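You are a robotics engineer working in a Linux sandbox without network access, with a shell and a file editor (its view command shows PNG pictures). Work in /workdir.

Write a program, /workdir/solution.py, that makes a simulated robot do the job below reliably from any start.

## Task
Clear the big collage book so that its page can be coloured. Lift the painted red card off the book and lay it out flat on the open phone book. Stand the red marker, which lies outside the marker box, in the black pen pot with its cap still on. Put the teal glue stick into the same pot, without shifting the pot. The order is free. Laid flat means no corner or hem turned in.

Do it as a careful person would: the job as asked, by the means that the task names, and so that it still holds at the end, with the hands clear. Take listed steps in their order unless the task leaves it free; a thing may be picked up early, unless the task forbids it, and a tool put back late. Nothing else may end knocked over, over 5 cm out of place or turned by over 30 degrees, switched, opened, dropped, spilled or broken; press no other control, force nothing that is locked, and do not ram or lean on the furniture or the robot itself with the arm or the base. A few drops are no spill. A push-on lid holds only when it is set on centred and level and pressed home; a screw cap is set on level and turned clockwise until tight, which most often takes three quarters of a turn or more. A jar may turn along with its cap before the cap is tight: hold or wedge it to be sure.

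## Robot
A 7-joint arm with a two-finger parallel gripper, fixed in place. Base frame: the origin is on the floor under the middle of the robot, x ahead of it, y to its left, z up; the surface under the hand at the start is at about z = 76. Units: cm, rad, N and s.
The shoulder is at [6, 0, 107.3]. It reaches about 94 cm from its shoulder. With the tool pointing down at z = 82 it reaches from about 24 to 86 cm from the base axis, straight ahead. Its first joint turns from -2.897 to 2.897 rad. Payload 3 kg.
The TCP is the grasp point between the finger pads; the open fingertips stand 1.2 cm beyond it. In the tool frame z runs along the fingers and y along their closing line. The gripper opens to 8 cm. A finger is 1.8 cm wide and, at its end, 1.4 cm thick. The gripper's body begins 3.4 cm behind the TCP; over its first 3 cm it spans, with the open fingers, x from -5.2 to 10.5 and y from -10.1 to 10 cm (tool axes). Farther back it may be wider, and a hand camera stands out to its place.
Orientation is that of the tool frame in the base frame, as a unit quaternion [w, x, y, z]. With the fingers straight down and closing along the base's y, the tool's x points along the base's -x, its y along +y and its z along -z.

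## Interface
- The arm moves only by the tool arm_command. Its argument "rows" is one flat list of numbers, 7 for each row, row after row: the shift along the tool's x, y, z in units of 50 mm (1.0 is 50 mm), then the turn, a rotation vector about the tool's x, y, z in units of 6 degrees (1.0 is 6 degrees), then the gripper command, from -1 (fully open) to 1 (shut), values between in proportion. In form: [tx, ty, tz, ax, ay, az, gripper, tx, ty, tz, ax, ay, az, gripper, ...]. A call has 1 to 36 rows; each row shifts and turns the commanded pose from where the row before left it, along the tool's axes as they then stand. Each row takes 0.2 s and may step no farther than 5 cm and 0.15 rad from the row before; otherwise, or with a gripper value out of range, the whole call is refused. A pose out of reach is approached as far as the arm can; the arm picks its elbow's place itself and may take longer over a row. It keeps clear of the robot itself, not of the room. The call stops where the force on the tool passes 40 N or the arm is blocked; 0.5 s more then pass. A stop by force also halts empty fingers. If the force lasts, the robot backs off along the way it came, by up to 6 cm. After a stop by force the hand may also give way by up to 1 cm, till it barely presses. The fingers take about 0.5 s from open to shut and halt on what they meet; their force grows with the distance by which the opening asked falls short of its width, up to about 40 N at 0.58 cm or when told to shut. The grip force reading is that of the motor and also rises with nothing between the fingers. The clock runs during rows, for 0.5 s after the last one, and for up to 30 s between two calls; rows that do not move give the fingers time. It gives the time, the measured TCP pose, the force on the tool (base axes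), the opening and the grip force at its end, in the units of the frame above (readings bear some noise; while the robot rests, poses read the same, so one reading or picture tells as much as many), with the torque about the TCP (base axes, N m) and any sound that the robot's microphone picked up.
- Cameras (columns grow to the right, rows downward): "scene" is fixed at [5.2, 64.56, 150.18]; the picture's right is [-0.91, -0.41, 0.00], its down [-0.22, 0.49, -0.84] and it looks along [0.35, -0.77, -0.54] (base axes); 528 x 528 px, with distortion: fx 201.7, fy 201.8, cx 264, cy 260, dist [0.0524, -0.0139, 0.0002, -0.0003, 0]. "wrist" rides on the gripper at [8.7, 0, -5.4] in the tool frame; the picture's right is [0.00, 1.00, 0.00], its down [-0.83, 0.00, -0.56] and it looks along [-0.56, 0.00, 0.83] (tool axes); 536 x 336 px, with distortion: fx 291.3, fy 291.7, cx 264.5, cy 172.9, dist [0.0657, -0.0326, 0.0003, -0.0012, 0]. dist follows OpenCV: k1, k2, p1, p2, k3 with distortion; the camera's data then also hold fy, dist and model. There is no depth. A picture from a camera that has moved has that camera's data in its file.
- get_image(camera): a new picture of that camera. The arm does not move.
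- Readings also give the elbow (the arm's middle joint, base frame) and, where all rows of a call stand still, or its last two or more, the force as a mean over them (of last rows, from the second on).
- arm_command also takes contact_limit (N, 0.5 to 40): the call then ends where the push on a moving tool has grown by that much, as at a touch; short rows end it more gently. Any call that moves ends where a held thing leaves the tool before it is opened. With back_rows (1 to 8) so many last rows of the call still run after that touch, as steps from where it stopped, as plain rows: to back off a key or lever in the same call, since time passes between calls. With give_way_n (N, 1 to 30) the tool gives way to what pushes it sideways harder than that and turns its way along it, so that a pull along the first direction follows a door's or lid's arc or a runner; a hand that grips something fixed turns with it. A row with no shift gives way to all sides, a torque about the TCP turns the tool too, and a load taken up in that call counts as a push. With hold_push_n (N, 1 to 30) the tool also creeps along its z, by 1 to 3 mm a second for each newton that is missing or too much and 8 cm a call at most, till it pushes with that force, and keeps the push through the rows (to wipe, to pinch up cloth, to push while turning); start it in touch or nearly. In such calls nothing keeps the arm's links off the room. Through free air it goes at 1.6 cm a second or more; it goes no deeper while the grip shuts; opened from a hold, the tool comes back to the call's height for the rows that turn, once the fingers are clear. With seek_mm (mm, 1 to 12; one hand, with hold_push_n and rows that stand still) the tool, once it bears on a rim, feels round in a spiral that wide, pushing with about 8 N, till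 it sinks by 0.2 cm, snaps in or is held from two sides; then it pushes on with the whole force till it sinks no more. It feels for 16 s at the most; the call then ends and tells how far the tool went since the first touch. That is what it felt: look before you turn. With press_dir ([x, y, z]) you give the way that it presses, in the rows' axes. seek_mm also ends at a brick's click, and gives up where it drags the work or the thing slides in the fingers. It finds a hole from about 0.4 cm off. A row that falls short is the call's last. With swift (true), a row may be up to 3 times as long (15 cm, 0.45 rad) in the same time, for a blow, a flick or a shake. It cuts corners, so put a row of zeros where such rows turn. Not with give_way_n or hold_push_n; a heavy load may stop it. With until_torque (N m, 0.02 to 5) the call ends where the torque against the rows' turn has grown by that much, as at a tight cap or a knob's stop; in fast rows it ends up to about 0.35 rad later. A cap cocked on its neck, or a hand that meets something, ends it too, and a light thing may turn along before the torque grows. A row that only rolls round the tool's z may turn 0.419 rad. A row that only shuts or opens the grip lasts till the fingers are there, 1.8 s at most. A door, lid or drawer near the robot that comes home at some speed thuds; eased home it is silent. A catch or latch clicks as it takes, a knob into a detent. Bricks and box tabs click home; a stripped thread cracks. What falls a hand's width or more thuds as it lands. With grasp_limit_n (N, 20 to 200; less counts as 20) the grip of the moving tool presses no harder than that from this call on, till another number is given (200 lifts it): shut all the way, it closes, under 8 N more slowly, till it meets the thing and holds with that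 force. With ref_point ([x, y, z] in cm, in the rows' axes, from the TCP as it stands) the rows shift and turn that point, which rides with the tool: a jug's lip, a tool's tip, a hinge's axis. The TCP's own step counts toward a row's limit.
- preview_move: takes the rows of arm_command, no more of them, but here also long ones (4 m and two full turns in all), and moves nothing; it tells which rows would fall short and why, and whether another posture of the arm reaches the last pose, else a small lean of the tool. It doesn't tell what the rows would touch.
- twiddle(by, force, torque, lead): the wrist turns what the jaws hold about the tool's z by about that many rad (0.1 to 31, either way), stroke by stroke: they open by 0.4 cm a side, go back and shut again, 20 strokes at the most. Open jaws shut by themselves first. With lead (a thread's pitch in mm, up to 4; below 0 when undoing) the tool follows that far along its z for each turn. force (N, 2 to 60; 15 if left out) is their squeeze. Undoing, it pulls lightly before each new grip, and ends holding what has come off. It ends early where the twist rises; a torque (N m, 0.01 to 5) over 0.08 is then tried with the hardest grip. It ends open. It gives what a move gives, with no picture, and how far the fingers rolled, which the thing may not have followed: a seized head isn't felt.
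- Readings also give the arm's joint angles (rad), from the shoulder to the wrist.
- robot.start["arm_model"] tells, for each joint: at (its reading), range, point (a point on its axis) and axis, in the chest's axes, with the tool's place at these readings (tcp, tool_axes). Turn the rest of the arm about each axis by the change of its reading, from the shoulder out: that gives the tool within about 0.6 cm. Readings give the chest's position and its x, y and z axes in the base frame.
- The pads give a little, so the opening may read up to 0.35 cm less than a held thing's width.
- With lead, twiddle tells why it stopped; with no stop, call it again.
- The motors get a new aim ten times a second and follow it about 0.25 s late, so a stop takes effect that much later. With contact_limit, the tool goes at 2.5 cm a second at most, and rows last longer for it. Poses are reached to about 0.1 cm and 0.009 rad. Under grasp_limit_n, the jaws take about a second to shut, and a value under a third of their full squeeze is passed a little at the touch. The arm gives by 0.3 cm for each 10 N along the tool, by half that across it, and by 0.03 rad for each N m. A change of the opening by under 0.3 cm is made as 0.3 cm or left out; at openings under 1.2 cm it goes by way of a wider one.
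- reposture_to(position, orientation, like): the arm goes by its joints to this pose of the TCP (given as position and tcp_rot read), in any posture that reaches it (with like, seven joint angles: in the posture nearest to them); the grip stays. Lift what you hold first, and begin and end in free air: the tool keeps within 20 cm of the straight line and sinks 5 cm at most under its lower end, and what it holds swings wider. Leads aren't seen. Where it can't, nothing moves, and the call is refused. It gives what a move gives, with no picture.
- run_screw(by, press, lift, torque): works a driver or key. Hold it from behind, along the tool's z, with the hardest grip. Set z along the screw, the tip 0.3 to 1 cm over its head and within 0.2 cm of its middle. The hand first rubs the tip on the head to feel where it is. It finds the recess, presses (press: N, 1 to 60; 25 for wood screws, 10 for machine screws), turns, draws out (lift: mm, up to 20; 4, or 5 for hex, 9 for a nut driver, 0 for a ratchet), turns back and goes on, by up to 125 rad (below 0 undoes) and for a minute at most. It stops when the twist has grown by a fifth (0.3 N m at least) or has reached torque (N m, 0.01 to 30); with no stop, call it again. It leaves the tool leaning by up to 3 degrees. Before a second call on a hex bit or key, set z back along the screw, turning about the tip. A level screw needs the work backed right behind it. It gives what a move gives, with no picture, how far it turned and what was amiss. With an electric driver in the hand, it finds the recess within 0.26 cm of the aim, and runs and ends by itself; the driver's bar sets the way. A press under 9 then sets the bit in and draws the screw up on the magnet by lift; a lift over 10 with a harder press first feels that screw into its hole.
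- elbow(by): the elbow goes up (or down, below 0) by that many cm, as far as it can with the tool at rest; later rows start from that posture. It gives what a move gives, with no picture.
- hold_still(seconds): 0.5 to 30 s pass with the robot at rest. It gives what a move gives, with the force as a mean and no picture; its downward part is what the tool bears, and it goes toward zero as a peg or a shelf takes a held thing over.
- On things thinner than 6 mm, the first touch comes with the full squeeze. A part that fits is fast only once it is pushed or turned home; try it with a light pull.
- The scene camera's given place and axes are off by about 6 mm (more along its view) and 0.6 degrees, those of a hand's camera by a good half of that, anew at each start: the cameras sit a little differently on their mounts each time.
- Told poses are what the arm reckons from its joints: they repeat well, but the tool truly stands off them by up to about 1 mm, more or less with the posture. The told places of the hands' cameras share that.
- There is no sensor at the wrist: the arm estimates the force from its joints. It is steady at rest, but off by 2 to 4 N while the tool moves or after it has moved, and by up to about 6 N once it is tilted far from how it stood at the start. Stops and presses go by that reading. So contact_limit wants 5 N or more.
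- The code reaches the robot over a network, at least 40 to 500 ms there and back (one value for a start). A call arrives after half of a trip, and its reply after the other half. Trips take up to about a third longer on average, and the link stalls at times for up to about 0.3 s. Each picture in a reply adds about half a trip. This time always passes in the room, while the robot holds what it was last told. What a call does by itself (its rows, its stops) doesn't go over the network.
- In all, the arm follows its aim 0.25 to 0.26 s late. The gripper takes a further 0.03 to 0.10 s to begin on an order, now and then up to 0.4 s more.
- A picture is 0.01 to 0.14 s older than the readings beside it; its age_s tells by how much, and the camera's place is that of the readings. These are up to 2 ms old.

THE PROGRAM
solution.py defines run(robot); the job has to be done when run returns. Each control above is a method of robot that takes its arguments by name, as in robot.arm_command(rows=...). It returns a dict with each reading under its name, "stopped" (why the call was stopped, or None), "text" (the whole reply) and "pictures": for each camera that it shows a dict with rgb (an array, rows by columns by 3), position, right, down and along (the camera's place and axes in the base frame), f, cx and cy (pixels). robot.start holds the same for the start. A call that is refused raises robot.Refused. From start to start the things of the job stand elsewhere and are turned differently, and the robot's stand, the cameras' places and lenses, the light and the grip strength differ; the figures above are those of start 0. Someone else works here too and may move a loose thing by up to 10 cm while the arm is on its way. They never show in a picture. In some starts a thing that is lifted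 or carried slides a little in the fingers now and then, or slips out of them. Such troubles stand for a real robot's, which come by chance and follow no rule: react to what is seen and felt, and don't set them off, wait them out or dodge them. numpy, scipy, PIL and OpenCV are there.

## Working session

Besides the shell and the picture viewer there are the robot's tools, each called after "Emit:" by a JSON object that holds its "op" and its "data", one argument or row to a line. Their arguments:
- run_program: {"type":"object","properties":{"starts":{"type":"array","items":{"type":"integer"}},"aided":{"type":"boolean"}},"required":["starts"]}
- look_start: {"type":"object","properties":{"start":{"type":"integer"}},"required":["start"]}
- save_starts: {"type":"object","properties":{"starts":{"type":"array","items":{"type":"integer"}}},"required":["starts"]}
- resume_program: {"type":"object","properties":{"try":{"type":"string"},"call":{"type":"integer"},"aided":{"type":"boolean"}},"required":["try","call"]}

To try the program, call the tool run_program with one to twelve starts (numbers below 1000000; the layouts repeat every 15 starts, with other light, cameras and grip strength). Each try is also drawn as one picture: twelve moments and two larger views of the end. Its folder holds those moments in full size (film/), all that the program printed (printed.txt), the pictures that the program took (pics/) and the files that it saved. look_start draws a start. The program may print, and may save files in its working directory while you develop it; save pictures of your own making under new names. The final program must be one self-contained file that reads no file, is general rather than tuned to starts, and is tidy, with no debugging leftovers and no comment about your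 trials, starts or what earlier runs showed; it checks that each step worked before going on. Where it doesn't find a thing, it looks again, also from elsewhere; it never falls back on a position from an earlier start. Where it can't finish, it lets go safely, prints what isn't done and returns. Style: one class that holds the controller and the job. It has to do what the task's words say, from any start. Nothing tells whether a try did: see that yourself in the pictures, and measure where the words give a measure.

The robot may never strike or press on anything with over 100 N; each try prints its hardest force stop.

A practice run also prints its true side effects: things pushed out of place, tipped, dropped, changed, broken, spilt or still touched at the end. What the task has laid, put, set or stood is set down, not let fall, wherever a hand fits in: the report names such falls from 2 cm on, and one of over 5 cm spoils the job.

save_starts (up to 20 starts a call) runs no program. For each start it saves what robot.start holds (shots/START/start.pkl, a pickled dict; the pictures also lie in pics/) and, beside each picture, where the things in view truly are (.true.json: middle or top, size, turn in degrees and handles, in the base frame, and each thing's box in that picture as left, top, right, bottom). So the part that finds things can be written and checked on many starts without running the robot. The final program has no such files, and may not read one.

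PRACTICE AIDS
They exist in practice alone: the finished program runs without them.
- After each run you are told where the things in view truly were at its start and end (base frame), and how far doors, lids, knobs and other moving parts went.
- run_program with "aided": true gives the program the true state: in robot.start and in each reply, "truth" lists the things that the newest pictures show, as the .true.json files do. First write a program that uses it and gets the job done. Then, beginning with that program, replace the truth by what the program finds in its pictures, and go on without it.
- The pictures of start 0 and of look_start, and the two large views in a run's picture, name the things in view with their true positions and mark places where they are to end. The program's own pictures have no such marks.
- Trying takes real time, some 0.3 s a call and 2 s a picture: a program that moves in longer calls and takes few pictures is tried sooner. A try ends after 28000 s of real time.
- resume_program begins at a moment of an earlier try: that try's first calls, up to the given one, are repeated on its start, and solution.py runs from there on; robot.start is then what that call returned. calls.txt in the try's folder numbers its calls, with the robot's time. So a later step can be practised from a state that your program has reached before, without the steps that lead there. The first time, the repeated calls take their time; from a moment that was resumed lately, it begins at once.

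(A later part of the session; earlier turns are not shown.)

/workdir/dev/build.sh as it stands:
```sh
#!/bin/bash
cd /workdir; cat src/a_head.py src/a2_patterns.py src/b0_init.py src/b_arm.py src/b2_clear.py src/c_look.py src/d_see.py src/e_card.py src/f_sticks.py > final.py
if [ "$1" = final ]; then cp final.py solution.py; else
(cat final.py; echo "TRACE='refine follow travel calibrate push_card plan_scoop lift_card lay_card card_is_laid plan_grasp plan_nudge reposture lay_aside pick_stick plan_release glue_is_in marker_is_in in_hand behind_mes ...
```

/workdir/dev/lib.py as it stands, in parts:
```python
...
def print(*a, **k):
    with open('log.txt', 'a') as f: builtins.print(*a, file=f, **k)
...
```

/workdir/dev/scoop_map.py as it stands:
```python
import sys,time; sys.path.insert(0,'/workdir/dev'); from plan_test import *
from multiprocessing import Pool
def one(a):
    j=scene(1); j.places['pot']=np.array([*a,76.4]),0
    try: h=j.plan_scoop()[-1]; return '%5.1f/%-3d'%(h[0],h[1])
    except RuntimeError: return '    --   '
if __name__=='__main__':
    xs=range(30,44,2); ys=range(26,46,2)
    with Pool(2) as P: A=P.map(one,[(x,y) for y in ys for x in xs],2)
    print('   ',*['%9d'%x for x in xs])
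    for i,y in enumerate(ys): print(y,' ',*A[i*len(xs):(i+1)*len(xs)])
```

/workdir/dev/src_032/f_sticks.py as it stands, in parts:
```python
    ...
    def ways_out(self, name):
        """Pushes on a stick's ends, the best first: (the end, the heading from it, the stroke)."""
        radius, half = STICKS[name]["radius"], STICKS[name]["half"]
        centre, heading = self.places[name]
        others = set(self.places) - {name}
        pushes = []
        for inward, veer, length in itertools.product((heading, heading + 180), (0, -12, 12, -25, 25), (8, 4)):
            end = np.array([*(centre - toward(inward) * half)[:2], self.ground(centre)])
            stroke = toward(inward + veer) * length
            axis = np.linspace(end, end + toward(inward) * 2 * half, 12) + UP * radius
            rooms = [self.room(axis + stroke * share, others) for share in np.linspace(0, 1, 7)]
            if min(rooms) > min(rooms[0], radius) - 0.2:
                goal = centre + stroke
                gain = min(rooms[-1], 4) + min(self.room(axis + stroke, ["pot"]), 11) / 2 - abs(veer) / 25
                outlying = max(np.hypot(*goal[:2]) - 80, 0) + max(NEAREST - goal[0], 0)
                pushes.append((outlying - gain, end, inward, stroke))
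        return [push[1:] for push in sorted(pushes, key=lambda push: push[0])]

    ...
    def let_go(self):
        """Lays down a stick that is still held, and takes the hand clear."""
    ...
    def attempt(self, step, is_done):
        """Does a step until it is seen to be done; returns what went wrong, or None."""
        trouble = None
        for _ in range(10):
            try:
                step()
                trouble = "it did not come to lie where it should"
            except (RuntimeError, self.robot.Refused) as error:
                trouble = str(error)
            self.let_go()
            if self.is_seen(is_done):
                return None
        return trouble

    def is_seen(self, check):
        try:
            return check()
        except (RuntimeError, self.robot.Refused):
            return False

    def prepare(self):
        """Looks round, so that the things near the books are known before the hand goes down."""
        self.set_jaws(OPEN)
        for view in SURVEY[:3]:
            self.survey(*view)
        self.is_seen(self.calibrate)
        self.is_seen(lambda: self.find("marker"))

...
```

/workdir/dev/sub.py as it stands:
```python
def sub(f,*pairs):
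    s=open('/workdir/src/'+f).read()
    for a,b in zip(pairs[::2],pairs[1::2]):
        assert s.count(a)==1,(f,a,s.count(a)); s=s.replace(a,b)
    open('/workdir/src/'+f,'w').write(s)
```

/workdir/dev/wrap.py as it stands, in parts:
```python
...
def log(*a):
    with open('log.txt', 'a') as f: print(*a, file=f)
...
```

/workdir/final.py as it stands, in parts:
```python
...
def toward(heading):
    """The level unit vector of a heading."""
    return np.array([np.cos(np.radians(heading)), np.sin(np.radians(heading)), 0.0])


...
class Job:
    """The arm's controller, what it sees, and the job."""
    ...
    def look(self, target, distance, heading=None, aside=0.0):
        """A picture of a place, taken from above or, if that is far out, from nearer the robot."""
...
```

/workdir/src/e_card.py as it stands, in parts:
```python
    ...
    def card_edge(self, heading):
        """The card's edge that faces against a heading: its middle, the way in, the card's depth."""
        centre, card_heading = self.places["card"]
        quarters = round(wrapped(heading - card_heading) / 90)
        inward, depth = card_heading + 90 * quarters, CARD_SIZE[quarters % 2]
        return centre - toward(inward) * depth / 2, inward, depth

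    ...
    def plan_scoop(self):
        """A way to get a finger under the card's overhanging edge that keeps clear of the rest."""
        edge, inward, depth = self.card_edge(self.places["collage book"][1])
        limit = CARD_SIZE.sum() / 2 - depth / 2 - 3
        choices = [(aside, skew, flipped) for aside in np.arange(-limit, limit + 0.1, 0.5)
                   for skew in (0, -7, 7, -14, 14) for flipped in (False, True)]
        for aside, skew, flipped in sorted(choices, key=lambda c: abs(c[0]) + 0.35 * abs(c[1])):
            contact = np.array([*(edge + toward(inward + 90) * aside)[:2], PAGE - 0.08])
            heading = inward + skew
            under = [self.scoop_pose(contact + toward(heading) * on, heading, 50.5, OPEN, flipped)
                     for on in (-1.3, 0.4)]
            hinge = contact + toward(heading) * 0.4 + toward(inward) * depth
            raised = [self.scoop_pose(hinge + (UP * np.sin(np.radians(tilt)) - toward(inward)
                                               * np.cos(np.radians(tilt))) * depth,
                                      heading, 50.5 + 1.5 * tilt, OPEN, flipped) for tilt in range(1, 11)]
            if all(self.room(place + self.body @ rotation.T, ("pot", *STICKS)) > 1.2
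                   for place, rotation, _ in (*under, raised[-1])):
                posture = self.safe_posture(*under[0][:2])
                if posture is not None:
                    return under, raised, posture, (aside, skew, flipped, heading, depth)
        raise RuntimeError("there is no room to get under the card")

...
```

```bash
cd /workdir; python3 - <<'E'
exec(open('dev/sub.py').read())
sub('e_card.py','for skew in (0, -7, 7, -14, 14) for','for skew in range(-28, 29, 7) for')
sub('f_sticks.py','''        for inward, veer, length in itertools.product((heading, heading + 180), (0, -12, 12, -25, 25), (8, 4)):
''','''        for inward, veer, length in itertools.product((heading, heading + 180), range(-24, 25, 12), (8, 4)):
''')
E
dev/build.sh; sed -i 's/ys=range(26,46,2)/ys=range(32,39)/' dev/scoop_map.py; python3 dev/scoop_map.py
cat > dev/e17.py <<'E'
# a virtual pot right in front of the card forces a skewed scoop
def DEV(j):
    j.prepare(); real=Job.plan_scoop
    def forced(self):
        edge,inward,_=self.card_edge(self.places['collage book'][1]); keep=self.places['pot']
        k=int(round(keep[0][0]*10))
        u,v=CASES[min(CASES,key=lambda c:abs(c-keep[0][1]))]
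        self.places['pot']=np.array([*(edge-toward(inward)*u+toward(inward+90)*v)[:2],76.4]),0
        try: return real(self)
        finally: self.places['pot']=keep
    Job.plan_scoop=forced
    log('RESULT',j.attempt(j.move_card,j.card_is_laid))
CASES={12.5:(6.5,0.3),15.8:(9,-0.5),18.2:(6.5,-0.3),29.7:(9,0.5)}
E
dev/build.sh e17.py
```

```text
           30        32        34        36        38        40        42
32     5.0/0     6.5/0     7.0/0     7.0/0     7.0/0     7.0/-7    7.0/-7 
33     6.0/0     5.5/-7    6.5/-7    6.5/-7    6.5/-14   7.0/-14   7.0/-21
34     7.0/0     6.5/-7    6.0/-14   6.5/-14   6.5/-21   7.0/-28     --   
35     6.5/-7    6.0/-14   7.0/-14   6.5/-21   7.0/-28     --        --   
36    -7.0/0    -6.5/7    -6.0/14   -6.5/14      --        --        --   
37    -6.0/0    -5.5/7    -6.5/7    -6.5/7    -6.5/14   -7.0/14      --   
38    -5.0/0    -6.5/0    -7.0/0    -7.0/0    -7.0/0    -7.0/7    -7.0/7  
```

Emit:
{"op": "run_program", "data": {
  "starts": [90,87,85,94],
  "aided": true
}}

```text
start 90: the program ran to its end; ended at 194 s after 135 calls; force stops 0; side effects: none; picture: runs/033_start90/film.png
truly, at the start (base frame, cm): painted red card middle [70.0, 23.2, 78.2], its own corners [[62.8, 33.1, 78.1], [63.0, 13.1, 78.1], [77.2, 13.3, 78.1], [77.0, 33.2, 78.1]], 100% lying open; open phone book top [70.1, -0.4, 77.0], turned -90.0 degrees; red marker middle [47.0, 40.0, 76.9], turned -87.0 degrees; pot top [32.3, 12.5, 76.4], turned -88.0 degrees; teal glue stick middle [88.6, 8.8, 77.3], turned 153.0 degrees; pen pot middle [32.3, 12.5, 80.9], turned -88.0 degrees; striped paper tape middle [64.5, -12.7, 76.7], turned -90.0 degrees; top page of the phone book middle [70.1, -0.5, 77.0], its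 own corners [[56.4, 9.0, 77.0], [56.1, -9.6, 77.0], [83.8, -10.0, 77.0], [84.1, 8.7, 77.0]], 100% lying open; old phone book middle [70.5, 0.5, 77.0], turned -90.0 degrees; torn snippet of cream paper middle [71.9, -7.4, 77.0], its own corners [[71.2, -6.6, 77.0], [71.0, -7.7, 77.0], [72.6, -8.1, 77.0], [72.9, -7.0, 77.0]], 100% lying open
truly, at the end (base frame, cm): painted red card middle [60.0, 19.8, 78.2], its own corners [[52.8, 29.7, 77.9], [53.0, 9.7, 77.9], [67.2, 9.9, 78.0], [66.9, 29.9, 78.1]], 100% lying open; open phone book top [70.1, -0.4, 77.0], turned -90.0 degrees; red marker middle [47.0, 40.0, 76.9], turned -87.0 degrees; pot top [32.3, 12.5, 76.4], turned -88.0 degrees; teal glue stick middle [88.6, 8.8, 77.3], turned 153.0 degrees; pen pot middle [32.3, 12.5, 80.9], turned -88.0 degrees; quilt page of the glue book middle [70.6, 23.6, 78.1], turned to -0.0 degrees (shut 0.0, open 180.0); second page of the glue book middle [70.6, 23.6, 78.0], turned to -0.0 degrees (shut 0.0, open 180.0); third page of the glue book middle [70.6, 23.6, 77.9], turned to -0.0 degrees (shut 0.0, open 180.0); big glue book middle [71.2, 23.7, 77.1], turned -90.0 degrees; tuck flap of the marker box middle [66.0, 31.2, 78.8], turned to 94.0 degrees (shut 0.0, open 90.0); lid of the marker box middle [65.9, 32.9, 78.4], turned to 74.0 degrees (shut 0.0, open 180.0); green cutting mat middle [74.8, 20.0, 76.1], turned -90.0 degrees; cap of the brown marker middle [65.0, 36.0, 79.0], turned 0.0 degrees; cap of the purple marker middle [63.2, 36.0, 79.0], turned -179.0 degrees; cap of the pink marker middle [66.7, 36.1, 79.0], turned 1.0 degrees
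truly, parts that move: tuck flap of the marker box turns from 0 (shut) to 90 (open) degrees: 94 at the start, 94 to 94 on the way, 94 at the end; lid of the marker box turns from 0 (shut) to 180 (open) degrees: 74 at the start, 74 to 74 on the way, 74 at the end; quilt page of the glue book turns from 0 (shut) to 180 (open) degrees: -0 at the start, -0 to -0 on the way, -0 at the end; second page of the glue book turns from 0 (shut) to 180 (open) degrees: -0 at the start, -0 to -0 on the way, -0 at the end; third page of the glue book turns from 0 (shut) to 180 (open) degrees: -0 at the start, -0 to -0 on the way, -0 at the end

start 87: the program ran to its end; ended at 277 s after 148 calls; force stops 0; side effects: none; picture: runs/033_start87/film.png
truly, at the start (base frame, cm): painted red card middle [70.0, 33.2, 78.2], its own corners [[62.8, 43.1, 78.1], [63.0, 23.1, 78.1], [77.2, 23.3, 78.1], [77.0, 43.3, 78.1]], 100% lying open; open phone book top [70.1, 9.6, 77.0], turned -90.0 degrees; red marker middle [46.9, 50.0, 76.9], turned -87.0 degrees; pot top [45.8, 15.8, 76.4], turned 27.0 degrees; teal glue stick middle [88.6, 18.8, 77.3], turned 153.0 degrees; pen pot middle [45.8, 15.8, 80.9], turned 27.0 degrees; cap of the green marker middle [57.6, 45.9, 79.0], turned -179.0 degrees; cap of the red marker middle [52.0, 50.0, 77.1], turned -87.0 degrees; cap of the blue marker middle [59.4, 46.0, 79.0], turned 0.0 degrees; green marker middle [57.5, 51.0, 78.9], turned -179.0 degrees; cap of the orange marker middle [61.2, 46.0, 79.0], turned 1.0 degrees; blue marker middle [59.3, 51.1, 79.0], turned 0.0 degrees; cap of the purple marker middle [63.2, 46.0, 79.0], turned -179.0 degrees; orange marker middle [61.1, 51.1, 78.9], turned 1.0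 degrees
truly, at the end (base frame, cm): painted red card middle [71.6, 12.9, 77.3], its own corners [[82.0, 19.4, 77.3], [62.0, 20.6, 77.6], [61.2, 6.5, 77.0], [81.1, 5.3, 77.0]], 100% lying open; open phone book top [70.1, 9.6, 77.0], turned -90.0 degrees; red marker middle [46.9, 50.0, 76.9], turned -87.0 degrees; pot top [45.8, 15.8, 76.4], turned 27.0 degrees; teal glue stick middle [88.6, 18.8, 77.3], turned 153.0 degrees; pen pot middle [45.8, 15.8, 80.9], turned 27.0 degrees; old phone book middle [70.5, 10.5, 77.0], turned -90.0 degrees; top page of the phone book middle [70.1, 9.6, 77.0], its own corners [[56.4, 19.1, 77.0], [56.1, 0.4, 77.0], [83.8, 0.1, 77.0], [84.1, 18.7, 77.0]], 100% lying open; quilt page of the glue book middle [70.6, 33.7, 78.1], turned to -0.0 degrees (shut 0.0, open 180.0); second page of the glue book middle [70.6, 33.7, 78.0], turned to -0.0 degrees (shut 0.0, open 180.0); third page of the glue book middle [70.6, 33.7, 77.9], turned to -0.0 degrees (shut 0.0, open 180.0); torn snippet of cream paper middle [71.9, 2.6, 77.0], its own corners [[71.2, 3.4, 77.0], [71.0, 2.3, 77.0], [72.6, 1.9, 77.0], [72.9, 3.0, 77.0]], 100% lying open; big glue book middle [71.2, 33.7, 77.1], turned -90.0 degrees; green cutting mat middle [74.8, 30.0, 76.1], turned -90.0 degrees; striped paper tape middle [64.5, -2.7, 76.7], turned -90.0 degrees; knob of the teal glue stick middle [86.9, 15.5, 77.3], turned to 180.0 degrees (shut 0.0, open 720.0)
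truly, parts that move: tuck flap of the marker box turns from 0 (shut) to 90 (open) degrees: 94 at the start, 94 to 94 on the way, 94 at the end; quilt page of the glue book turns from 0 (shut) to 180 (open) degrees: -0 at the start, -0 to -0 on the way, -0 at the end; second page of the glue book turns from 0 (shut) to 180 (open) degrees: -0 at the start, -0 to -0 on the way, -0 at the end; third page of the glue book turns from 0 (shut) to 180 (open) degrees: -0 at the start, -0 to -0 on the way, -0 at the end; lid of the marker box turns from 0 (shut) to 180 (open) degrees: 74 at the start, 74 to 74.1 on the way, 74.1 at the end; front half of the glue book turns from 180 (shut) to 0 (open) degrees: -0 at the start, -0 to -0 on the way, -0 at the end; knob of the teal glue stick turns from 0 (shut) to 720 (open) degrees: 180 at the start, 180 to 180 on the way, 180 at the end

start 85: the program ran to its end; ended at 245 s after 153 calls; force stops 0; side effects: none; picture: runs/033_start85/film.png
truly, at the start (base frame, cm): painted red card middle [65.0, 38.2, 78.2], its own corners [[57.9, 48.1, 78.1], [58.0, 28.1, 78.1], [72.2, 28.3, 78.1], [72.0, 48.2, 78.1]], 100% lying open; open phone book top [65.1, 14.6, 77.0], turned -90.0 degrees; red marker middle [42.0, 55.0, 76.9], turned -87.0 degrees; pot top [35.3, 18.2, 76.4], turned 5.0 degrees; teal glue stick middle [83.6, 23.8, 77.3], turned 153.0 degrees; pen pot middle [35.3, 18.2, 80.9], turned 5.0 degrees; striped paper tape middle [59.5, 2.3, 76.7], turned -90.0 degrees
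truly, at the end (base frame, cm): painted red card middle [54.9, 34.3, 78.2], its own corners [[47.7, 44.2, 77.9], [47.9, 24.2, 77.8], [62.0, 24.3, 77.9], [61.9, 44.3, 78.1]], 100% lying open; open phone book top [65.1, 14.6, 77.0], turned -90.0 degrees; red marker middle [42.0, 55.0, 76.9], turned -87.0 degrees; teal glue stick middle [83.6, 23.8, 77.3], turned 153.0 degrees; pen pot middle [35.3, 18.2, 80.9], turned 5.0 degrees; quilt page of the glue book middle [65.6, 38.6, 78.1], turned to -0.0 degrees (shut 0.0, open 180.0); second page of the glue book middle [65.6, 38.6, 78.0], turned to -0.0 degrees (shut 0.0, open 180.0); third page of the glue book middle [65.6, 38.6, 77.9], turned to -0.0 degrees (shut 0.0, open 180.0); big glue book middle [66.2, 38.7, 77.1], turned -90.0 degrees; tuck flap of the marker box middle [61.0, 46.2, 78.8], turned to 94.0 degrees (shut 0.0, open 90.0); lid of the marker box middle [61.0, 47.9, 78.4], turned to 74.0 degrees (shut 0.0, open 180.0); green cutting mat middle [69.8, 35.0, 76.1], turned -90.0 degrees; cap of the brown marker middle [60.0, 51.1, 79.0], turned 0.0 degrees; cap of the purple marker middle [58.2, 51.0, 79.0], turned -179.0 degrees; cap of the orange marker middle [56.1, 51.0, 79.0], turned 1.0 degrees; cap of the pink marker middle [61.7, 51.1, 79.0], turned 1.0 degrees
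truly, parts that move: quilt page of the glue book turns from 0 (shut) to 180 (open) degrees: -0 at the start, -0 to -0 on the way, -0 at the end; second page of the glue book turns from 0 (shut) to 180 (open) degrees: -0 at the start, -0 to -0 on the way, -0 at the end; third page of the glue book turns from 0 (shut) to 180 (open) degrees: -0 at the start, -0 to -0 on the way, -0 at the end; tuck flap of the marker box turns from 0 (shut) to 90 (open) degrees: 94 at the start, 94 to 94 on the way, 94 at the end; lid of the marker box turns from 0 (shut) to 180 (open) degrees: 74 at the start, 74 to 74 on the way, 74 at the end; knob of the teal glue stick turns from 0 (shut) to 720 (open) degrees: 180 at the start, 180 to 180 on the way, 180 at the end

start 94: the program ran to its end; ended at 1850 s after 520 calls; force stops 0; side effects: none; picture: runs/033_start94/film.png
truly, at the start (base frame, cm): painted red card middle [65.0, 48.2, 78.2], its own corners [[57.9, 58.1, 78.1], [58.0, 38.1, 78.1], [72.2, 38.3, 78.1], [72.0, 58.2, 78.1]], 100% lying open; open phone book top [65.1, 24.6, 77.0], turned -90.0 degrees; red marker middle [42.0, 65.0, 76.9], turned -87.0 degrees; pot top [28.1, 29.7, 76.4], turned 25.0 degrees; teal glue stick middle [83.6, 33.8, 77.3], turned 153.0 degrees; pen pot middle [28.1, 29.7, 80.9], turned 25.0 degrees
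truly, at the end (base frame, cm): pot top [28.1, 29.7, 76.4], turned 25.0 degrees; pen pot middle [28.1, 29.7, 80.9], turned 25.0 degrees; rubber brayer middle [59.4, -23.0, 77.2], turned -90.0 degrees; roller of the brayer middle [67.0, -23.0, 77.6], turned to 0.0 degrees (shut 0.0, open 360.0)
truly, parts that move: tuck flap of the marker box turns from 0 (shut) to 90 (open) degrees: 94 at the start, 94 to 94 on the way, 94 at the end; quilt page of the glue book turns from 0 (shut) to 180 (open) degrees: -0 at the start, -0 to -0 on the way, -0 at the end; second page of the glue book turns from 0 (shut) to 180 (open) degrees: -0 at the start, -0 to -0 on the way, -0 at the end; third page of the glue book turns from 0 (shut) to 180 (open) degrees: -0 at the start, -0 to -0 on the way, -0 at the end; lid of the marker box turns from 0 (shut) to 180 (open) degrees: 74 at the start, 74 to 74.1 on the way, 74.1 at the end; front half of the glue book turns from 180 (shut) to 0 (open) degrees: -0 at the start, -0 to -0 on the way, -0 at the end; knob of the teal glue stick turns from 0 (shut) to 720 (open) degrees: 180 at the start, 180 to 180 on the way, 180 at the end; stapler arm turns from 0 (shut) to 7 (open) degrees: -0 at the start, -0 to -0 on the way, -0 at the end
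```

```bash
cd /workdir; for s in 90 87 94; do echo == $s; grep -v "survey\|spot pot\|follow  -> False" runs/033_start$s/log.txt | sed -n '7,24p' | cut -c1-170; tail -1 runs/033_start$s/log.txt | cut -c1-150; done
```

```text
== 90
64s c33 p8 push_card (180.50 10.05 5.02) -> None 
      TRUE painted red card [60.0, 19.8, 78.2]   [[52.8, 29.7, 77.9], [53.0, 9.7, 77.9], [67.2, 9.9, 78.0], [66.9, 29.9, 78.1]] in tool 
66s c35 p9 spot card (0.87 [59.98 19.87 78.2 ] 90.50)
69s c37 p10 spot phone book (0.91 [70.25  0.73 77.  ] 89.50)
72s c39 plan_scoop () RAISED RuntimeError('there is no room to get under the card')
72s c39 lift_card () RAISED RuntimeError('there is no room to get under the card')
78s c43 p12 spot card (0.87 [59.95 19.94 78.2 ] 90.00)
78s c43 p12 card_is_laid () -> False 
79s c45 p13 spot card (0.87 [59.98 19.91 78.2 ] 90.00)
82s c47 p14 spot phone book (0.91 [70.23  0.7  77.  ] 89.50)
85s c49 plan_scoop () RAISED RuntimeError('there is no room to get under the card')
85s c49 lift_card () RAISED RuntimeError('there is no room to get under the card')
91s c53 p16 spot card (0.88 [59.96 19.88 78.2 ] 90.50)
91s c53 p16 card_is_laid () -> False 
92s c55 p17 spot card (0.87 [60.  19.9 78.2] 90.00)
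95s c57 p18 spot phone book (0.91 [70.26  0.67 77.  ] 89.50)
98s c59 plan_scoop () RAISED RuntimeError('there is no room to get under the card')
98s c59 lift_card () RAISED RuntimeError('there is no room to get under the card')
RESULT there is no room to get under the card
== 87
78s c33 p8 push_card (181.00 10.14 5.07) -> None 
      TRUE painted red card [59.9, 29.4, 78.2]   [[52.7, 39.3, 77.9], [53.0, 19.3, 77.8], [67.1, 19.5, 78.0], [66.9, 39.5, 78.1]] in tool 
80s c35 p9 spot card (0.87 [59.98 29.56 78.2 ] 90.50)
84s c37 p10 spot phone book (0.90 [70.06 10.68 77.  ] 89.50)
88s c39 p11 plan_scoop () -> (6.50 -28 False -27.50 14.20) 
99s c44 p12 refine (card pic [59.98 29.56 78.2 ] 90.50) -> (0.87 [59.95 29.79 78.2 ] 90.50) 
115s c49 p12 lift_card () -> None ([54.48 35.2  84.36] 0.00)
      TRUE painted red card [64.7, 28.8, 78.2]   [[58.9, 39.5, 78.1], [56.5, 19.7, 78.0], [70.6, 18.0, 77.9], [73.0, 37.8, 78.1]] in tool 
127s c55 p13 spot card (0.88 [64.81 28.93 78.2 ] 83.00)
129s c57 p14 spot card (0.88 [64.77 28.9  78.2 ] 83.00)
129s c57 p14 card_is_laid () -> False 
131s c59 p15 spot card (0.88 [64.78 28.9  78.2 ] 83.00)
139s c64 p16 refine (card pic [64.78 28.9  78.2 ] 83.00) -> (0.85 [64.63 29.1  78.2 ] 83.00) 
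   stop 66 arm_command [73.68, 28.45, 79.37] [-1.0, 0.5, 0.9] stopped in row 9: the force on the tool changed by as much as was aske
156s c71 p16 push_card (181.00 4.88 2.44) -> None 
      TRUE painted red card [60.0, 26.3, 78.1]   [[52.7, 36.2, 78.0], [53.1, 16.2, 77.5], [67.2, 16.4, 77.6], [66.9, 36.4, 78.1]] in tool 
157s c73 p17 spot card (0.87 [60.05 26.58 78.2 ] 90.50)
164s c77 p18 spot phone book (0.88 [70.09 10.7  77.  ] 89.50)
RESULT it lies where no finger gets under it
== 94
78s c34 p8 push_card (180.50 10.22 5.11) -> None 
      TRUE painted red card [54.9, 44.3, 78.2]   [[47.7, 54.3, 77.9], [47.8, 34.3, 77.8], [62.0, 34.4, 78.0], [61.9, 54.4, 78.1]] in tool 
80s c36 p9 spot card (0.89 [54.84 44.44 78.2 ] 90.50)
85s c38 p10 spot phone book (0.88 [65.13 25.66 77.  ] 89.50)
88s c40 p11 plan_scoop () -> (-6.50 28 True 28.50 14.20) 
97s c45 p12 refine (card pic [54.84 44.44 78.2 ] 90.50) -> (0.87 [54.76 44.22 78.2 ] 91.00) 
112s c50 p12 lift_card () -> None ([49.49 38.58 84.32] 0.00)
      TRUE painted red card [54.8, 46.6, 78.5]   [[62.0, 56.5, 79.2], [61.8, 36.5, 78.3], [47.7, 36.6, 78.4], [47.8, 56.6, 79.1]] in tool 
125s c56 p13 spot card (0.42 [41.17 41.26 78.2 ] 320.00)
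187s c72 p21 spot card (0.56 [81.61  0.07 76.05] 358.00)
205s c79 card_is_laid () RAISED RuntimeError('the card is nowhere to be seen')
276s c96 p31 spot card (0.56 [81.66  0.05 76.05] 357.50)
370s c120 p41 spot card (0.56 [81.66  0.11 76.05] 357.50)
389s c127 card_is_laid () RAISED RuntimeError('the card is nowhere to be seen')
465s c144 p51 spot card (0.57 [81.66  0.1  76.05] 358.00)
557s c169 p61 spot card (0.56 [81.61  0.11 76.05] 358.00)
575s c176 card_is_laid () RAISED RuntimeError('the card is nowhere to be seen')
648s c193 p71 spot card (0.56 [81.66  0.06 76.05] 357.50)
RESULT the card is nowhere to be seen
```

View /workdir/runs/033_start94/film.png

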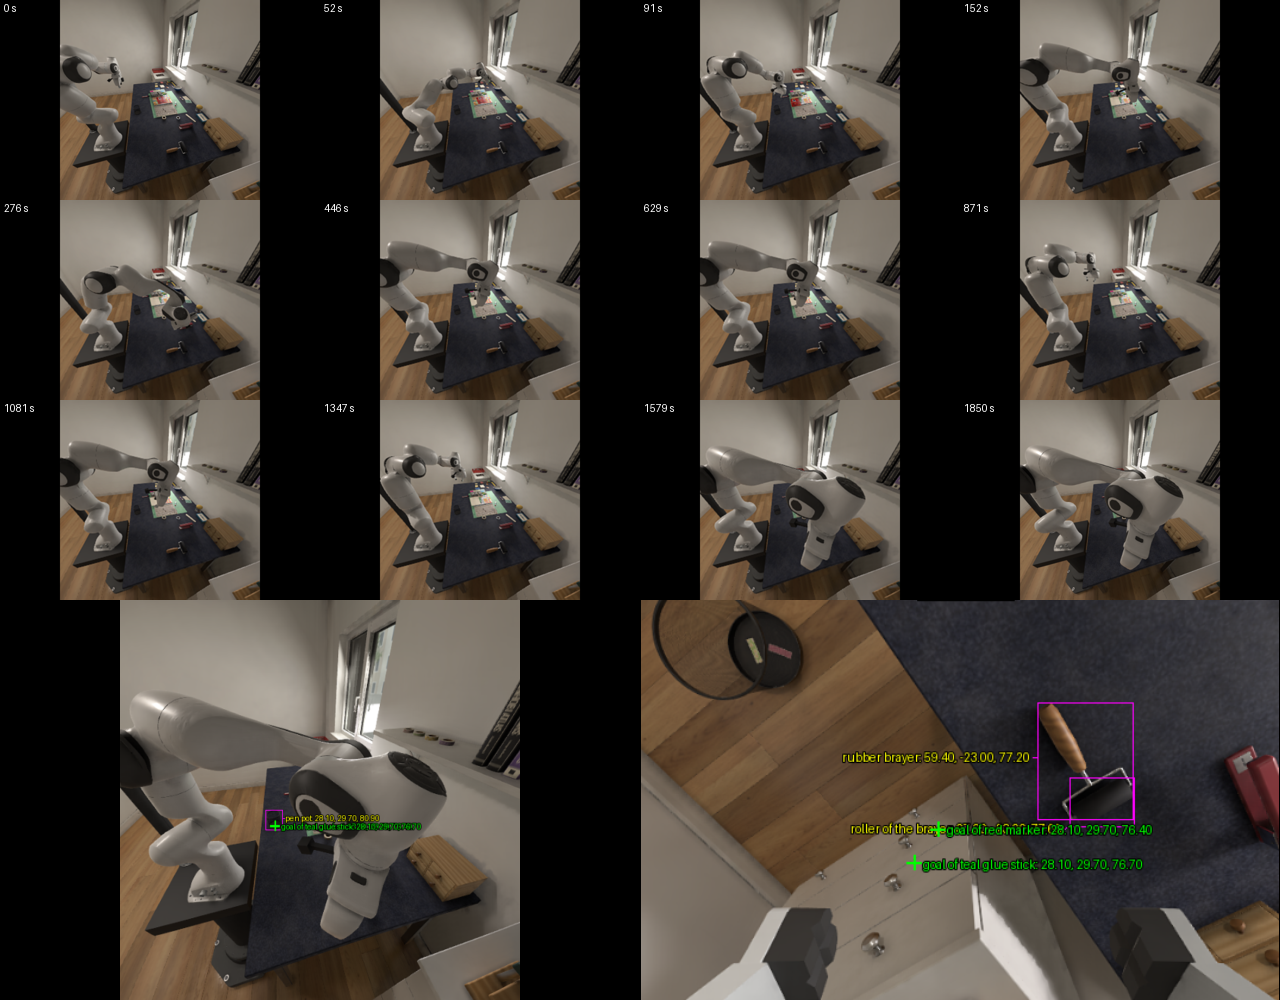

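```bash
cd /workdir; python3 - <<'E'
exec(open('dev/sub.py').read())
sub('e_card.py','for skew in range(-28, 29, 7) for','for skew in (0, -7, 7, -14, 14) for')
sub('f_sticks.py','''        """Does a step until it is seen to be done; returns what went wrong, or None."""
        trouble = None
        for _ in range(10):
            try:
                step()
                trouble = "it did not come to lie where it should"
            except (RuntimeError, self.robot.Refused) as error:
                trouble = str(error)
            self.let_go()
            if self.is_seen(is_done):
                return None
        return trouble
''','''        """Does a step until it is seen to be done or keeps failing; returns what went wrong, or None."""
        troubles = []
        for _ in range(10):
            try:
                step()
                troubles.append("it did not come to lie where it should")
            except (RuntimeError, self.robot.Refused) as error:
                troubles.append(str(error))
            self.let_go()
            if self.is_seen(is_done):
                return None
            if troubles.count(troubles[-1]) == 5:
                break
        return troubles[-1]
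''')
E
cat > dev/e17.py <<'E'
# a virtual pot in front of the card forces a skewed scoop; one attempt only
def DEV(j):
    j.prepare(); real=Job.plan_scoop
    def forced(self):
        edge,inward,_=self.card_edge(self.places['collage book'][1]); keep=self.places['pot']
        u,v=CASES[min(CASES,key=lambda c:abs(c-keep[0][1]))]
        self.places['pot']=np.array([*(edge-toward(inward)*u+toward(inward+90)*v)[:2],76.4]),0
        try: return real(self)
        finally: self.places['pot']=keep
    Job.plan_scoop=forced
    j.is_seen(j.move_card); j.let_go(); j.look(j.places['phone book'][0],50)
CASES={12.5:(9.8,2.0),15.8:(9.8,-2.0),18.2:(7.8,3.0),29.7:(7.8,-3.0)}
E
dev/build.sh e17.py
```

```text
(no output)
```

Emit:
{"op": "run_program", "data": {
  "starts": [90,87,85,94],
  "aided": true
}}

```text
start 90: the program ran to its end; ended at 79 s after 43 calls; force stops 0; side effects: none; picture: runs/034_start90/film.png
truly, at the start (base frame, cm): painted red card middle [70.0, 23.2, 78.2], its own corners [[62.8, 33.1, 78.1], [63.0, 13.1, 78.1], [77.2, 13.3, 78.1], [77.0, 33.2, 78.1]], 100% lying open; open phone book top [70.1, -0.4, 77.0], turned -90.0 degrees; red marker middle [47.0, 40.0, 76.9], turned -87.0 degrees; pot top [32.3, 12.5, 76.4], turned -88.0 degrees; teal glue stick middle [88.6, 8.8, 77.3], turned 153.0 degrees; pen pot middle [32.3, 12.5, 80.9], turned -88.0 degrees; striped paper tape middle [64.5, -12.7, 76.7], turned -90.0 degrees; top page of the phone book middle [70.1, -0.5, 77.0], its own corners [[56.4, 9.0, 77.0], [56.1, -9.6, 77.0], [83.8, -10.0, 77.0], [84.1, 8.7, 77.0]], 100% lying open; old phone book middle [70.5, 0.5, 77.0], turned -90.0 degrees; torn snippet of cream paper middle [71.9, -7.4, 77.0],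 its own corners [[71.2, -6.6, 77.0], [71.0, -7.7, 77.0], [72.6, -8.1, 77.0], [72.9, -7.0, 77.0]], 100% lying open
truly, at the end (base frame, cm): painted red card middle [60.1, 19.6, 78.2], its own corners [[52.9, 29.5, 77.9], [53.2, 9.5, 77.9], [67.3, 9.7, 78.0], [67.1, 29.7, 78.1]], 100% lying open; open phone book top [70.1, -0.4, 77.0], turned -90.0 degrees; red marker middle [47.0, 40.0, 76.9], turned -87.0 degrees; pot top [32.3, 12.5, 76.4], turned -88.0 degrees; teal glue stick middle [88.6, 8.8, 77.3], turned 153.0 degrees; pen pot middle [32.3, 12.5, 80.9], turned -88.0 degrees; top page of the phone book middle [70.1, -0.5, 77.0], its own corners [[56.4, 9.0, 77.0], [56.1, -9.6, 77.0], [83.8, -10.0, 77.0], [84.1, 8.7, 77.0]], 100% lying open; old phone book middle [70.5, 0.5, 77.0], turned -90.0 degrees; striped paper tape middle [64.5, -12.7, 76.7], turned -90.0 degrees; torn snippet of cream paper middle [71.9, -7.4, 77.0], its own corners [[71.2, -6.6, 77.0], [71.0, -7.7, 77.0], [72.6, -8.1, 77.0], [72.9, -7.0, 77.0]], 100% lying open
truly, parts that move: tuck flap of the marker box turns from 0 (shut) to 90 (open) degrees: 94 at the start, 94 to 94 on the way, 94 at the end; lid of the marker box turns from 0 (shut) to 180 (open) degrees: 74 at the start, 74 to 74 on the way, 74 at the end; quilt page of the glue book turns from 0 (shut) to 180 (open) degrees: -0 at the start, -0 to -0 on the way, -0 at the end; second page of the glue book turns from 0 (shut) to 180 (open) degrees: -0 at the start, -0 to -0 on the way, -0 at the end; third page of the glue book turns from 0 (shut) to 180 (open) degrees: -0 at the start, -0 to -0 on the way, -0 at the end

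start 87: the program ran to its end; ended at 138 s after 58 calls; force stops 0; side effects: none; picture: runs/034_start87/film.png
truly, at the start (base frame, cm): painted red card middle [70.0, 33.2, 78.2], its own corners [[62.8, 43.1, 78.1], [63.0, 23.1, 78.1], [77.2, 23.3, 78.1], [77.0, 43.3, 78.1]], 100% lying open; open phone book top [70.1, 9.6, 77.0], turned -90.0 degrees; red marker middle [46.9, 50.0, 76.9], turned -87.0 degrees; pot top [45.8, 15.8, 76.4], turned 27.0 degrees; teal glue stick middle [88.6, 18.8, 77.3], turned 153.0 degrees; pen pot middle [45.8, 15.8, 80.9], turned 27.0 degrees; cap of the green marker middle [57.6, 45.9, 79.0], turned -179.0 degrees; cap of the red marker middle [52.0, 50.0, 77.1], turned -87.0 degrees; cap of the blue marker middle [59.4, 46.0, 79.0], turned 0.0 degrees; green marker middle [57.5, 51.0, 78.9], turned -179.0 degrees; cap of the orange marker middle [61.2, 46.0, 79.0], turned 1.0 degrees; blue marker middle [59.3, 51.1, 79.0], turned 0.0 degrees; cap of the purple marker middle [63.2, 46.0, 79.0], turned -179.0 degrees; orange marker middle [61.1, 51.1, 78.9], turned 1.0 degrees
truly, at the end (base frame, cm): painted red card middle [71.9, 11.7, 77.3], its own corners [[83.0, 17.0, 77.0], [63.3, 20.4, 77.7], [60.8, 6.5, 77.0], [80.5, 3.0, 77.0]], 100% lying open; open phone book top [70.1, 9.6, 77.0], turned -90.0 degrees; red marker middle [46.9, 50.0, 76.9], turned -87.0 degrees; pot top [45.8, 15.8, 76.4], turned 27.0 degrees; teal glue stick middle [88.6, 18.8, 77.3], turned 153.0 degrees; pen pot middle [45.8, 15.8, 80.9], turned 27.0 degrees; top page of the phone book middle [70.1, 9.6, 77.0], its own corners [[56.4, 19.1, 77.0], [56.1, 0.4, 77.0], [83.8, 0.1, 77.0], [84.1, 18.7, 77.0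]], 100% lying open; striped paper tape middle [64.5, -2.7, 76.7], turned -90.0 degrees; old phone book middle [70.5, 10.5, 77.0], turned -90.0 degrees; torn snippet of cream paper middle [71.9, 2.6, 77.0], its own corners [[71.2, 3.4, 77.0], [71.0, 2.3, 77.0], [72.6, 1.9, 77.0], [72.9, 3.0, 77.0]], 100% lying open
truly, parts that move: tuck flap of the marker box turns from 0 (shut) to 90 (open) degrees: 94 at the start, 94 to 94 on the way, 94 at the end; quilt page of the glue book turns from 0 (shut) to 180 (open) degrees: -0 at the start, -0 to -0 on the way, -0 at the end; second page of the glue book turns from 0 (shut) to 180 (open) degrees: -0 at the start, -0 to -0 on the way, -0 at the end; third page of the glue book turns from 0 (shut) to 180 (open) degrees: -0 at the start, -0 to -0 on the way, -0 at the end; lid of the marker box turns from 0 (shut) to 180 (open) degrees: 74 at the start, 74 to 74.1 on the way, 74.1 at the end; front half of the glue book turns from 180 (shut) to 0 (open) degrees: -0 at the start, -0 to -0 on the way, -0 at the end; knob of the teal glue stick turns from 0 (shut) to 720 (open) degrees: 180 at the start, 180 to 180 on the way, 180 at the end

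start 85: the program ran to its end; ended at 138 s after 61 calls; force stops 0; side effects: none; picture: runs/034_start85/film.png
truly, at the start (base frame, cm): painted red card middle [65.0, 38.2, 78.2], its own corners [[57.9, 48.1, 78.1], [58.0, 28.1, 78.1], [72.2, 28.3, 78.1], [72.0, 48.2, 78.1]], 100% lying open; open phone book top [65.1, 14.6, 77.0], turned -90.0 degrees; red marker middle [42.0, 55.0, 76.9], turned -87.0 degrees; pot top [35.3, 18.2, 76.4], turned 5.0 degrees; teal glue stick middle [83.6, 23.8, 77.3], turned 153.0 degrees; pen pot middle [35.3, 18.2, 80.9], turned 5.0 degrees; striped paper tape middle [59.5, 2.3, 76.7], turned -90.0 degrees
truly, at the end (base frame, cm): painted red card middle [64.6, 14.0, 77.1], its own corners [[73.9, 22.0, 77.0], [54.0, 20.2, 77.0], [55.3, 6.1, 77.0], [75.2, 7.9, 77.0]], 100% lying open; open phone book top [65.1, 14.6, 77.0], turned -90.0 degrees; red marker middle [42.0, 55.0, 76.9], turned -87.0 degrees; teal glue stick middle [83.6, 23.8, 77.3], turned 153.0 degrees; pen pot middle [35.3, 18.2, 80.9], turned 5.0 degrees; top page of the phone book middle [65.1, 14.6, 77.0], its own corners [[51.4, 24.0, 77.0], [51.1, 5.4, 77.0], [78.8, 5.1, 77.0], [79.1, 23.7, 77.0]], 100% lying open; old phone book middle [65.5, 15.5, 77.0], turned -90.0 degrees; striped paper tape middle [59.5, 2.3, 76.7], turned -90.0 degrees
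truly, parts that move: quilt page of the glue book turns from 0 (shut) to 180 (open) degrees: -0 at the start, -0 to -0 on the way, -0 at the end; second page of the glue book turns from 0 (shut) to 180 (open) degrees: -0 at the start, -0 to -0 on the way, -0 at the end; third page of the glue book turns from 0 (shut) to 180 (open) degrees: -0 at the start, -0 to -0 on the way, -0 at the end; tuck flap of the marker box turns from 0 (shut) to 90 (open) degrees: 94 at the start, 94 to 94 on the way, 94 at the end; lid of the marker box turns from 0 (shut) to 180 (open) degrees: 74 at the start, 74 to 74.1 on the way, 74.1 at the end; knob of the teal glue stick turns from 0 (shut) to 720 (open) degrees: 180 at the start, 180 to 180 on the way, 180 at the end

start 94: the program ran to its end; ended at 135 s after 59 calls; force stops 0; side effects: none; picture: runs/034_start94/film.png
truly, at the start (base frame, cm): painted red card middle [65.0, 48.2, 78.2], its own corners [[57.9, 58.1, 78.1], [58.0, 38.1, 78.1], [72.2, 38.3, 78.1], [72.0, 58.2, 78.1]], 100% lying open; open phone book top [65.1, 24.6, 77.0], turned -90.0 degrees; red marker middle [42.0, 65.0, 76.9], turned -87.0 degrees; pot top [28.1, 29.7, 76.4], turned 25.0 degrees; teal glue stick middle [83.6, 33.8, 77.3], turned 153.0 degrees; pen pot middle [28.1, 29.7, 80.9], turned 25.0 degrees
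truly, at the end (base frame, cm): painted red card middle [63.2, 26.6, 77.1], its own corners [[73.6, 33.2, 77.0], [53.6, 34.3, 77.0], [52.8, 20.1, 77.0], [72.8, 19.0, 77.0]], 100% lying open; open phone book top [65.1, 24.6, 77.0], turned -90.0 degrees; red marker middle [42.0, 65.0, 76.9], turned -87.0 degrees; pot top [28.1, 29.7, 76.4], turned 25.0 degrees; teal glue stick middle [83.6, 33.8, 77.3], turned 153.0 degrees; pen pot middle [28.1, 29.7, 80.9], turned 25.0 degrees; striped paper tape middle [59.5, 12.3, 76.7], turned -90.0 degrees; top page of the phone book middle [65.1, 24.6, 77.0], its own corners [[51.4, 34.0, 77.0], [51.1, 15.4, 77.0], [78.8, 15.1, 77.0], [79.1, 33.7, 77.0]], 100% lying open; torn snippet of cream paper middle [66.9, 17.6, 77.0], its own corners [[66.2, 18.4, 77.0], [66.0, 17.3, 77.0], [67.6, 16.9, 77.0], [67.9, 18.0, 77.0]], 100% lying open; old phone book middle [65.5, 25.5, 77.0], turned -90.0 degrees
truly, parts that move: tuck flap of the marker box turns from 0 (shut) to 90 (open) degrees: 94 at the start, 94 to 94 on the way, 94 at the end; quilt page of the glue book turns from 0 (shut) to 180 (open) degrees: -0 at the start, -0 to -0 on the way, -0 at the end; second page of the glue book turns from 0 (shut) to 180 (open) degrees: -0 at the start, -0 to -0 on the way, -0 at the end; third page of the glue book turns from 0 (shut) to 180 (open) degrees: -0 at the start, -0 to -0 on the way, -0 at the end; lid of the marker box turns from 0 (shut) to 180 (open) degrees: 74 at the start, 74 to 74.1 on the way, 74.1 at the end; front half of the glue book turns from 180 (shut) to 0 (open) degrees: -0 at the start, -0 to -0 on the way, -0 at the end; knob of the teal glue stick turns from 0 (shut) to 720 (open) degrees: 180 at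 the start, 180 to 180 on the way, 180 at the end
```

```bash
cd /workdir; grep "plan_scoop\|lift_card\|TRUE painted" runs/034_*/log.txt | cut -c6-190
```

```text
034_start85/log.txt:      TRUE painted red card [54.8, 34.5, 78.2]   [[47.6, 44.4, 77.9], [47.9, 24.4, 77.9], [62.1, 24.6, 78.0], [61.8, 44.6, 78.1]] in tool 
034_start85/log.txt:88s c41 p11 plan_scoop () -> (-7.00 7 True 7.00 14.20) 
034_start85/log.txt:114s c52 p12 lift_card () -> (-7.00 7 True 7.00 14.20) ([49.58 27.76 95.  ] 0.13)
034_start85/log.txt:      TRUE painted red card [64.6, 14.0, 77.1]   [[73.9, 22.0, 77.0], [54.0, 20.2, 77.0], [55.3, 6.1, 77.0], [75.2, 7.9, 77.0]] in tool 
034_start87/log.txt:      TRUE painted red card [59.8, 29.3, 78.2]   [[52.5, 39.2, 77.9], [52.9, 19.2, 77.8], [67.0, 19.4, 78.0], [66.7, 39.4, 78.1]] in tool 
034_start87/log.txt:87s c39 p11 plan_scoop () -> (6.50 -14 False -13.00 14.20) 
034_start87/log.txt:117s c50 p12 lift_card () -> (6.50 -14 False -13.00 14.20) ([54.42 35.54 94.96] 0.12)
034_start87/log.txt:      TRUE painted red card [71.9, 11.7, 77.3]   [[83.0, 17.0, 77.0], [63.3, 20.4, 77.7], [60.8, 6.5, 77.0], [80.5, 3.0, 77.0]] in tool 
034_start90/log.txt:      TRUE painted red card [60.1, 19.6, 78.2]   [[52.9, 29.5, 77.9], [53.2, 9.5, 77.9], [67.3, 9.7, 78.0], [67.1, 29.7, 78.1]] in tool 
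034_start90/log.txt:73s c39 plan_scoop () RAISED RuntimeError('there is no room to get under the card')
034_start90/log.txt:73s c39 lift_card () RAISED RuntimeError('there is no room to get under the card')
034_start94/log.txt:      TRUE painted red card [54.7, 44.2, 78.2]   [[47.5, 54.1, 77.9], [47.7, 34.2, 77.8], [61.9, 34.3, 77.9], [61.7, 54.3, 78.1]] in tool 
034_start94/log.txt:86s c40 p11 plan_scoop () -> (7.00 -7 False -6.00 14.20) 
034_start94/log.txt:116s c51 p12 lift_card () -> (7.00 -7 False -6.00 14.20) ([49.16 51.   95.06] 0.15)
034_start94/log.txt:      TRUE painted red card [63.2, 26.6, 77.1]   [[73.6, 33.2, 77.0], [53.6, 34.3, 77.0], [52.8, 20.1, 77.0], [72.8, 19.0, 77.0]] in tool 
```

```bash
cd /workdir; dev/build.sh final; awk 'length>110{print FNR": "length}' solution.py; python3 -m pyflakes solution.py 2>&1 | head; python3 - <<'E'
import ast,re
s=open('/workdir/solution.py').read(); t=ast.parse(s)
names=[n.name for n in ast.walk(t) if isinstance(n,ast.FunctionDef)]+[x.id for n in t.body if isinstance(n,ast.Assign) for tg in n.targets for x in ast.walk(tg) if isinstance(x,ast.Name)]
print('unused:',[n for n in names if len(re.findall(r'\b'+n+r'\b',s))<2], 'classes:',[n.name for n in t.body if isinstance(n,ast.ClassDef)], len(s.splitlines()),'lines')
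E
grep -n "open(\|truth\|pickle\|print(" solution.py; grep -n "^\s*#" solution.py | cut -c1-130; md5sum solution.py; rm -rf dev/src_035; cp -r src dev/src_035; cp solution.py dev/final_035.py
```

```text
python3.13: No module named pyflakes
unused: ['__init__'] classes: ['Job'] 1086 lines
1082:                print(f"Not done: {failure}; {trouble}.")
16:# The hand, in the tool frame. A block is its span in x, y and z.
28:# Places to look from when a thing is sought: (distance from the base, bearing).
62:# How things look from above. A patch is (tint, from and to along the thing, from and to on its
63:# left, weight). The patches lie "height" over what the thing rests on, are looked at from
64:# "distance", and have to fit at "least" so well; a fit above "hint" is worth a closer look.
94:# What the hand has to keep clear of: (from and to along the thing, from and to on its left, top).
95:# The collage book is measured from the middle of its page's near edge. Its other half bears the
96:# marker box, whose lid reaches over the hinge.
113:# A stick's heading points to the end that is to go down. A grip is (place along the stick,
114:# 1 if that end goes down and -1 if the other does, how much it is shunned).
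120:# A stick is neither pushed nor laid nearer than this to the robot, as the desk's edge is on that side.
143:    # ---------------------------------------------------------------- the arm
270:    # ---------------------------------------------------------------- room for the hand
326:    # ---------------------------------------------------------------- the camera
483:            # The picture's long side goes along the thing's.
533:    # ---------------------------------------------------------------- the card
697:    # ---------------------------------------------------------------- the glue stick and the marker
722:            # Fingers that come at a skew turn the stick as they shut.
829:        # Fingers that lean backward have the camera too low to tell.
847:        # The way up leads inward, so that a stick that falls stays within reach.
1018:    # ---------------------------------------------------------------- the job
fa72ee970a4c4c3b80f38b7dbe46b40e  solution.py
```

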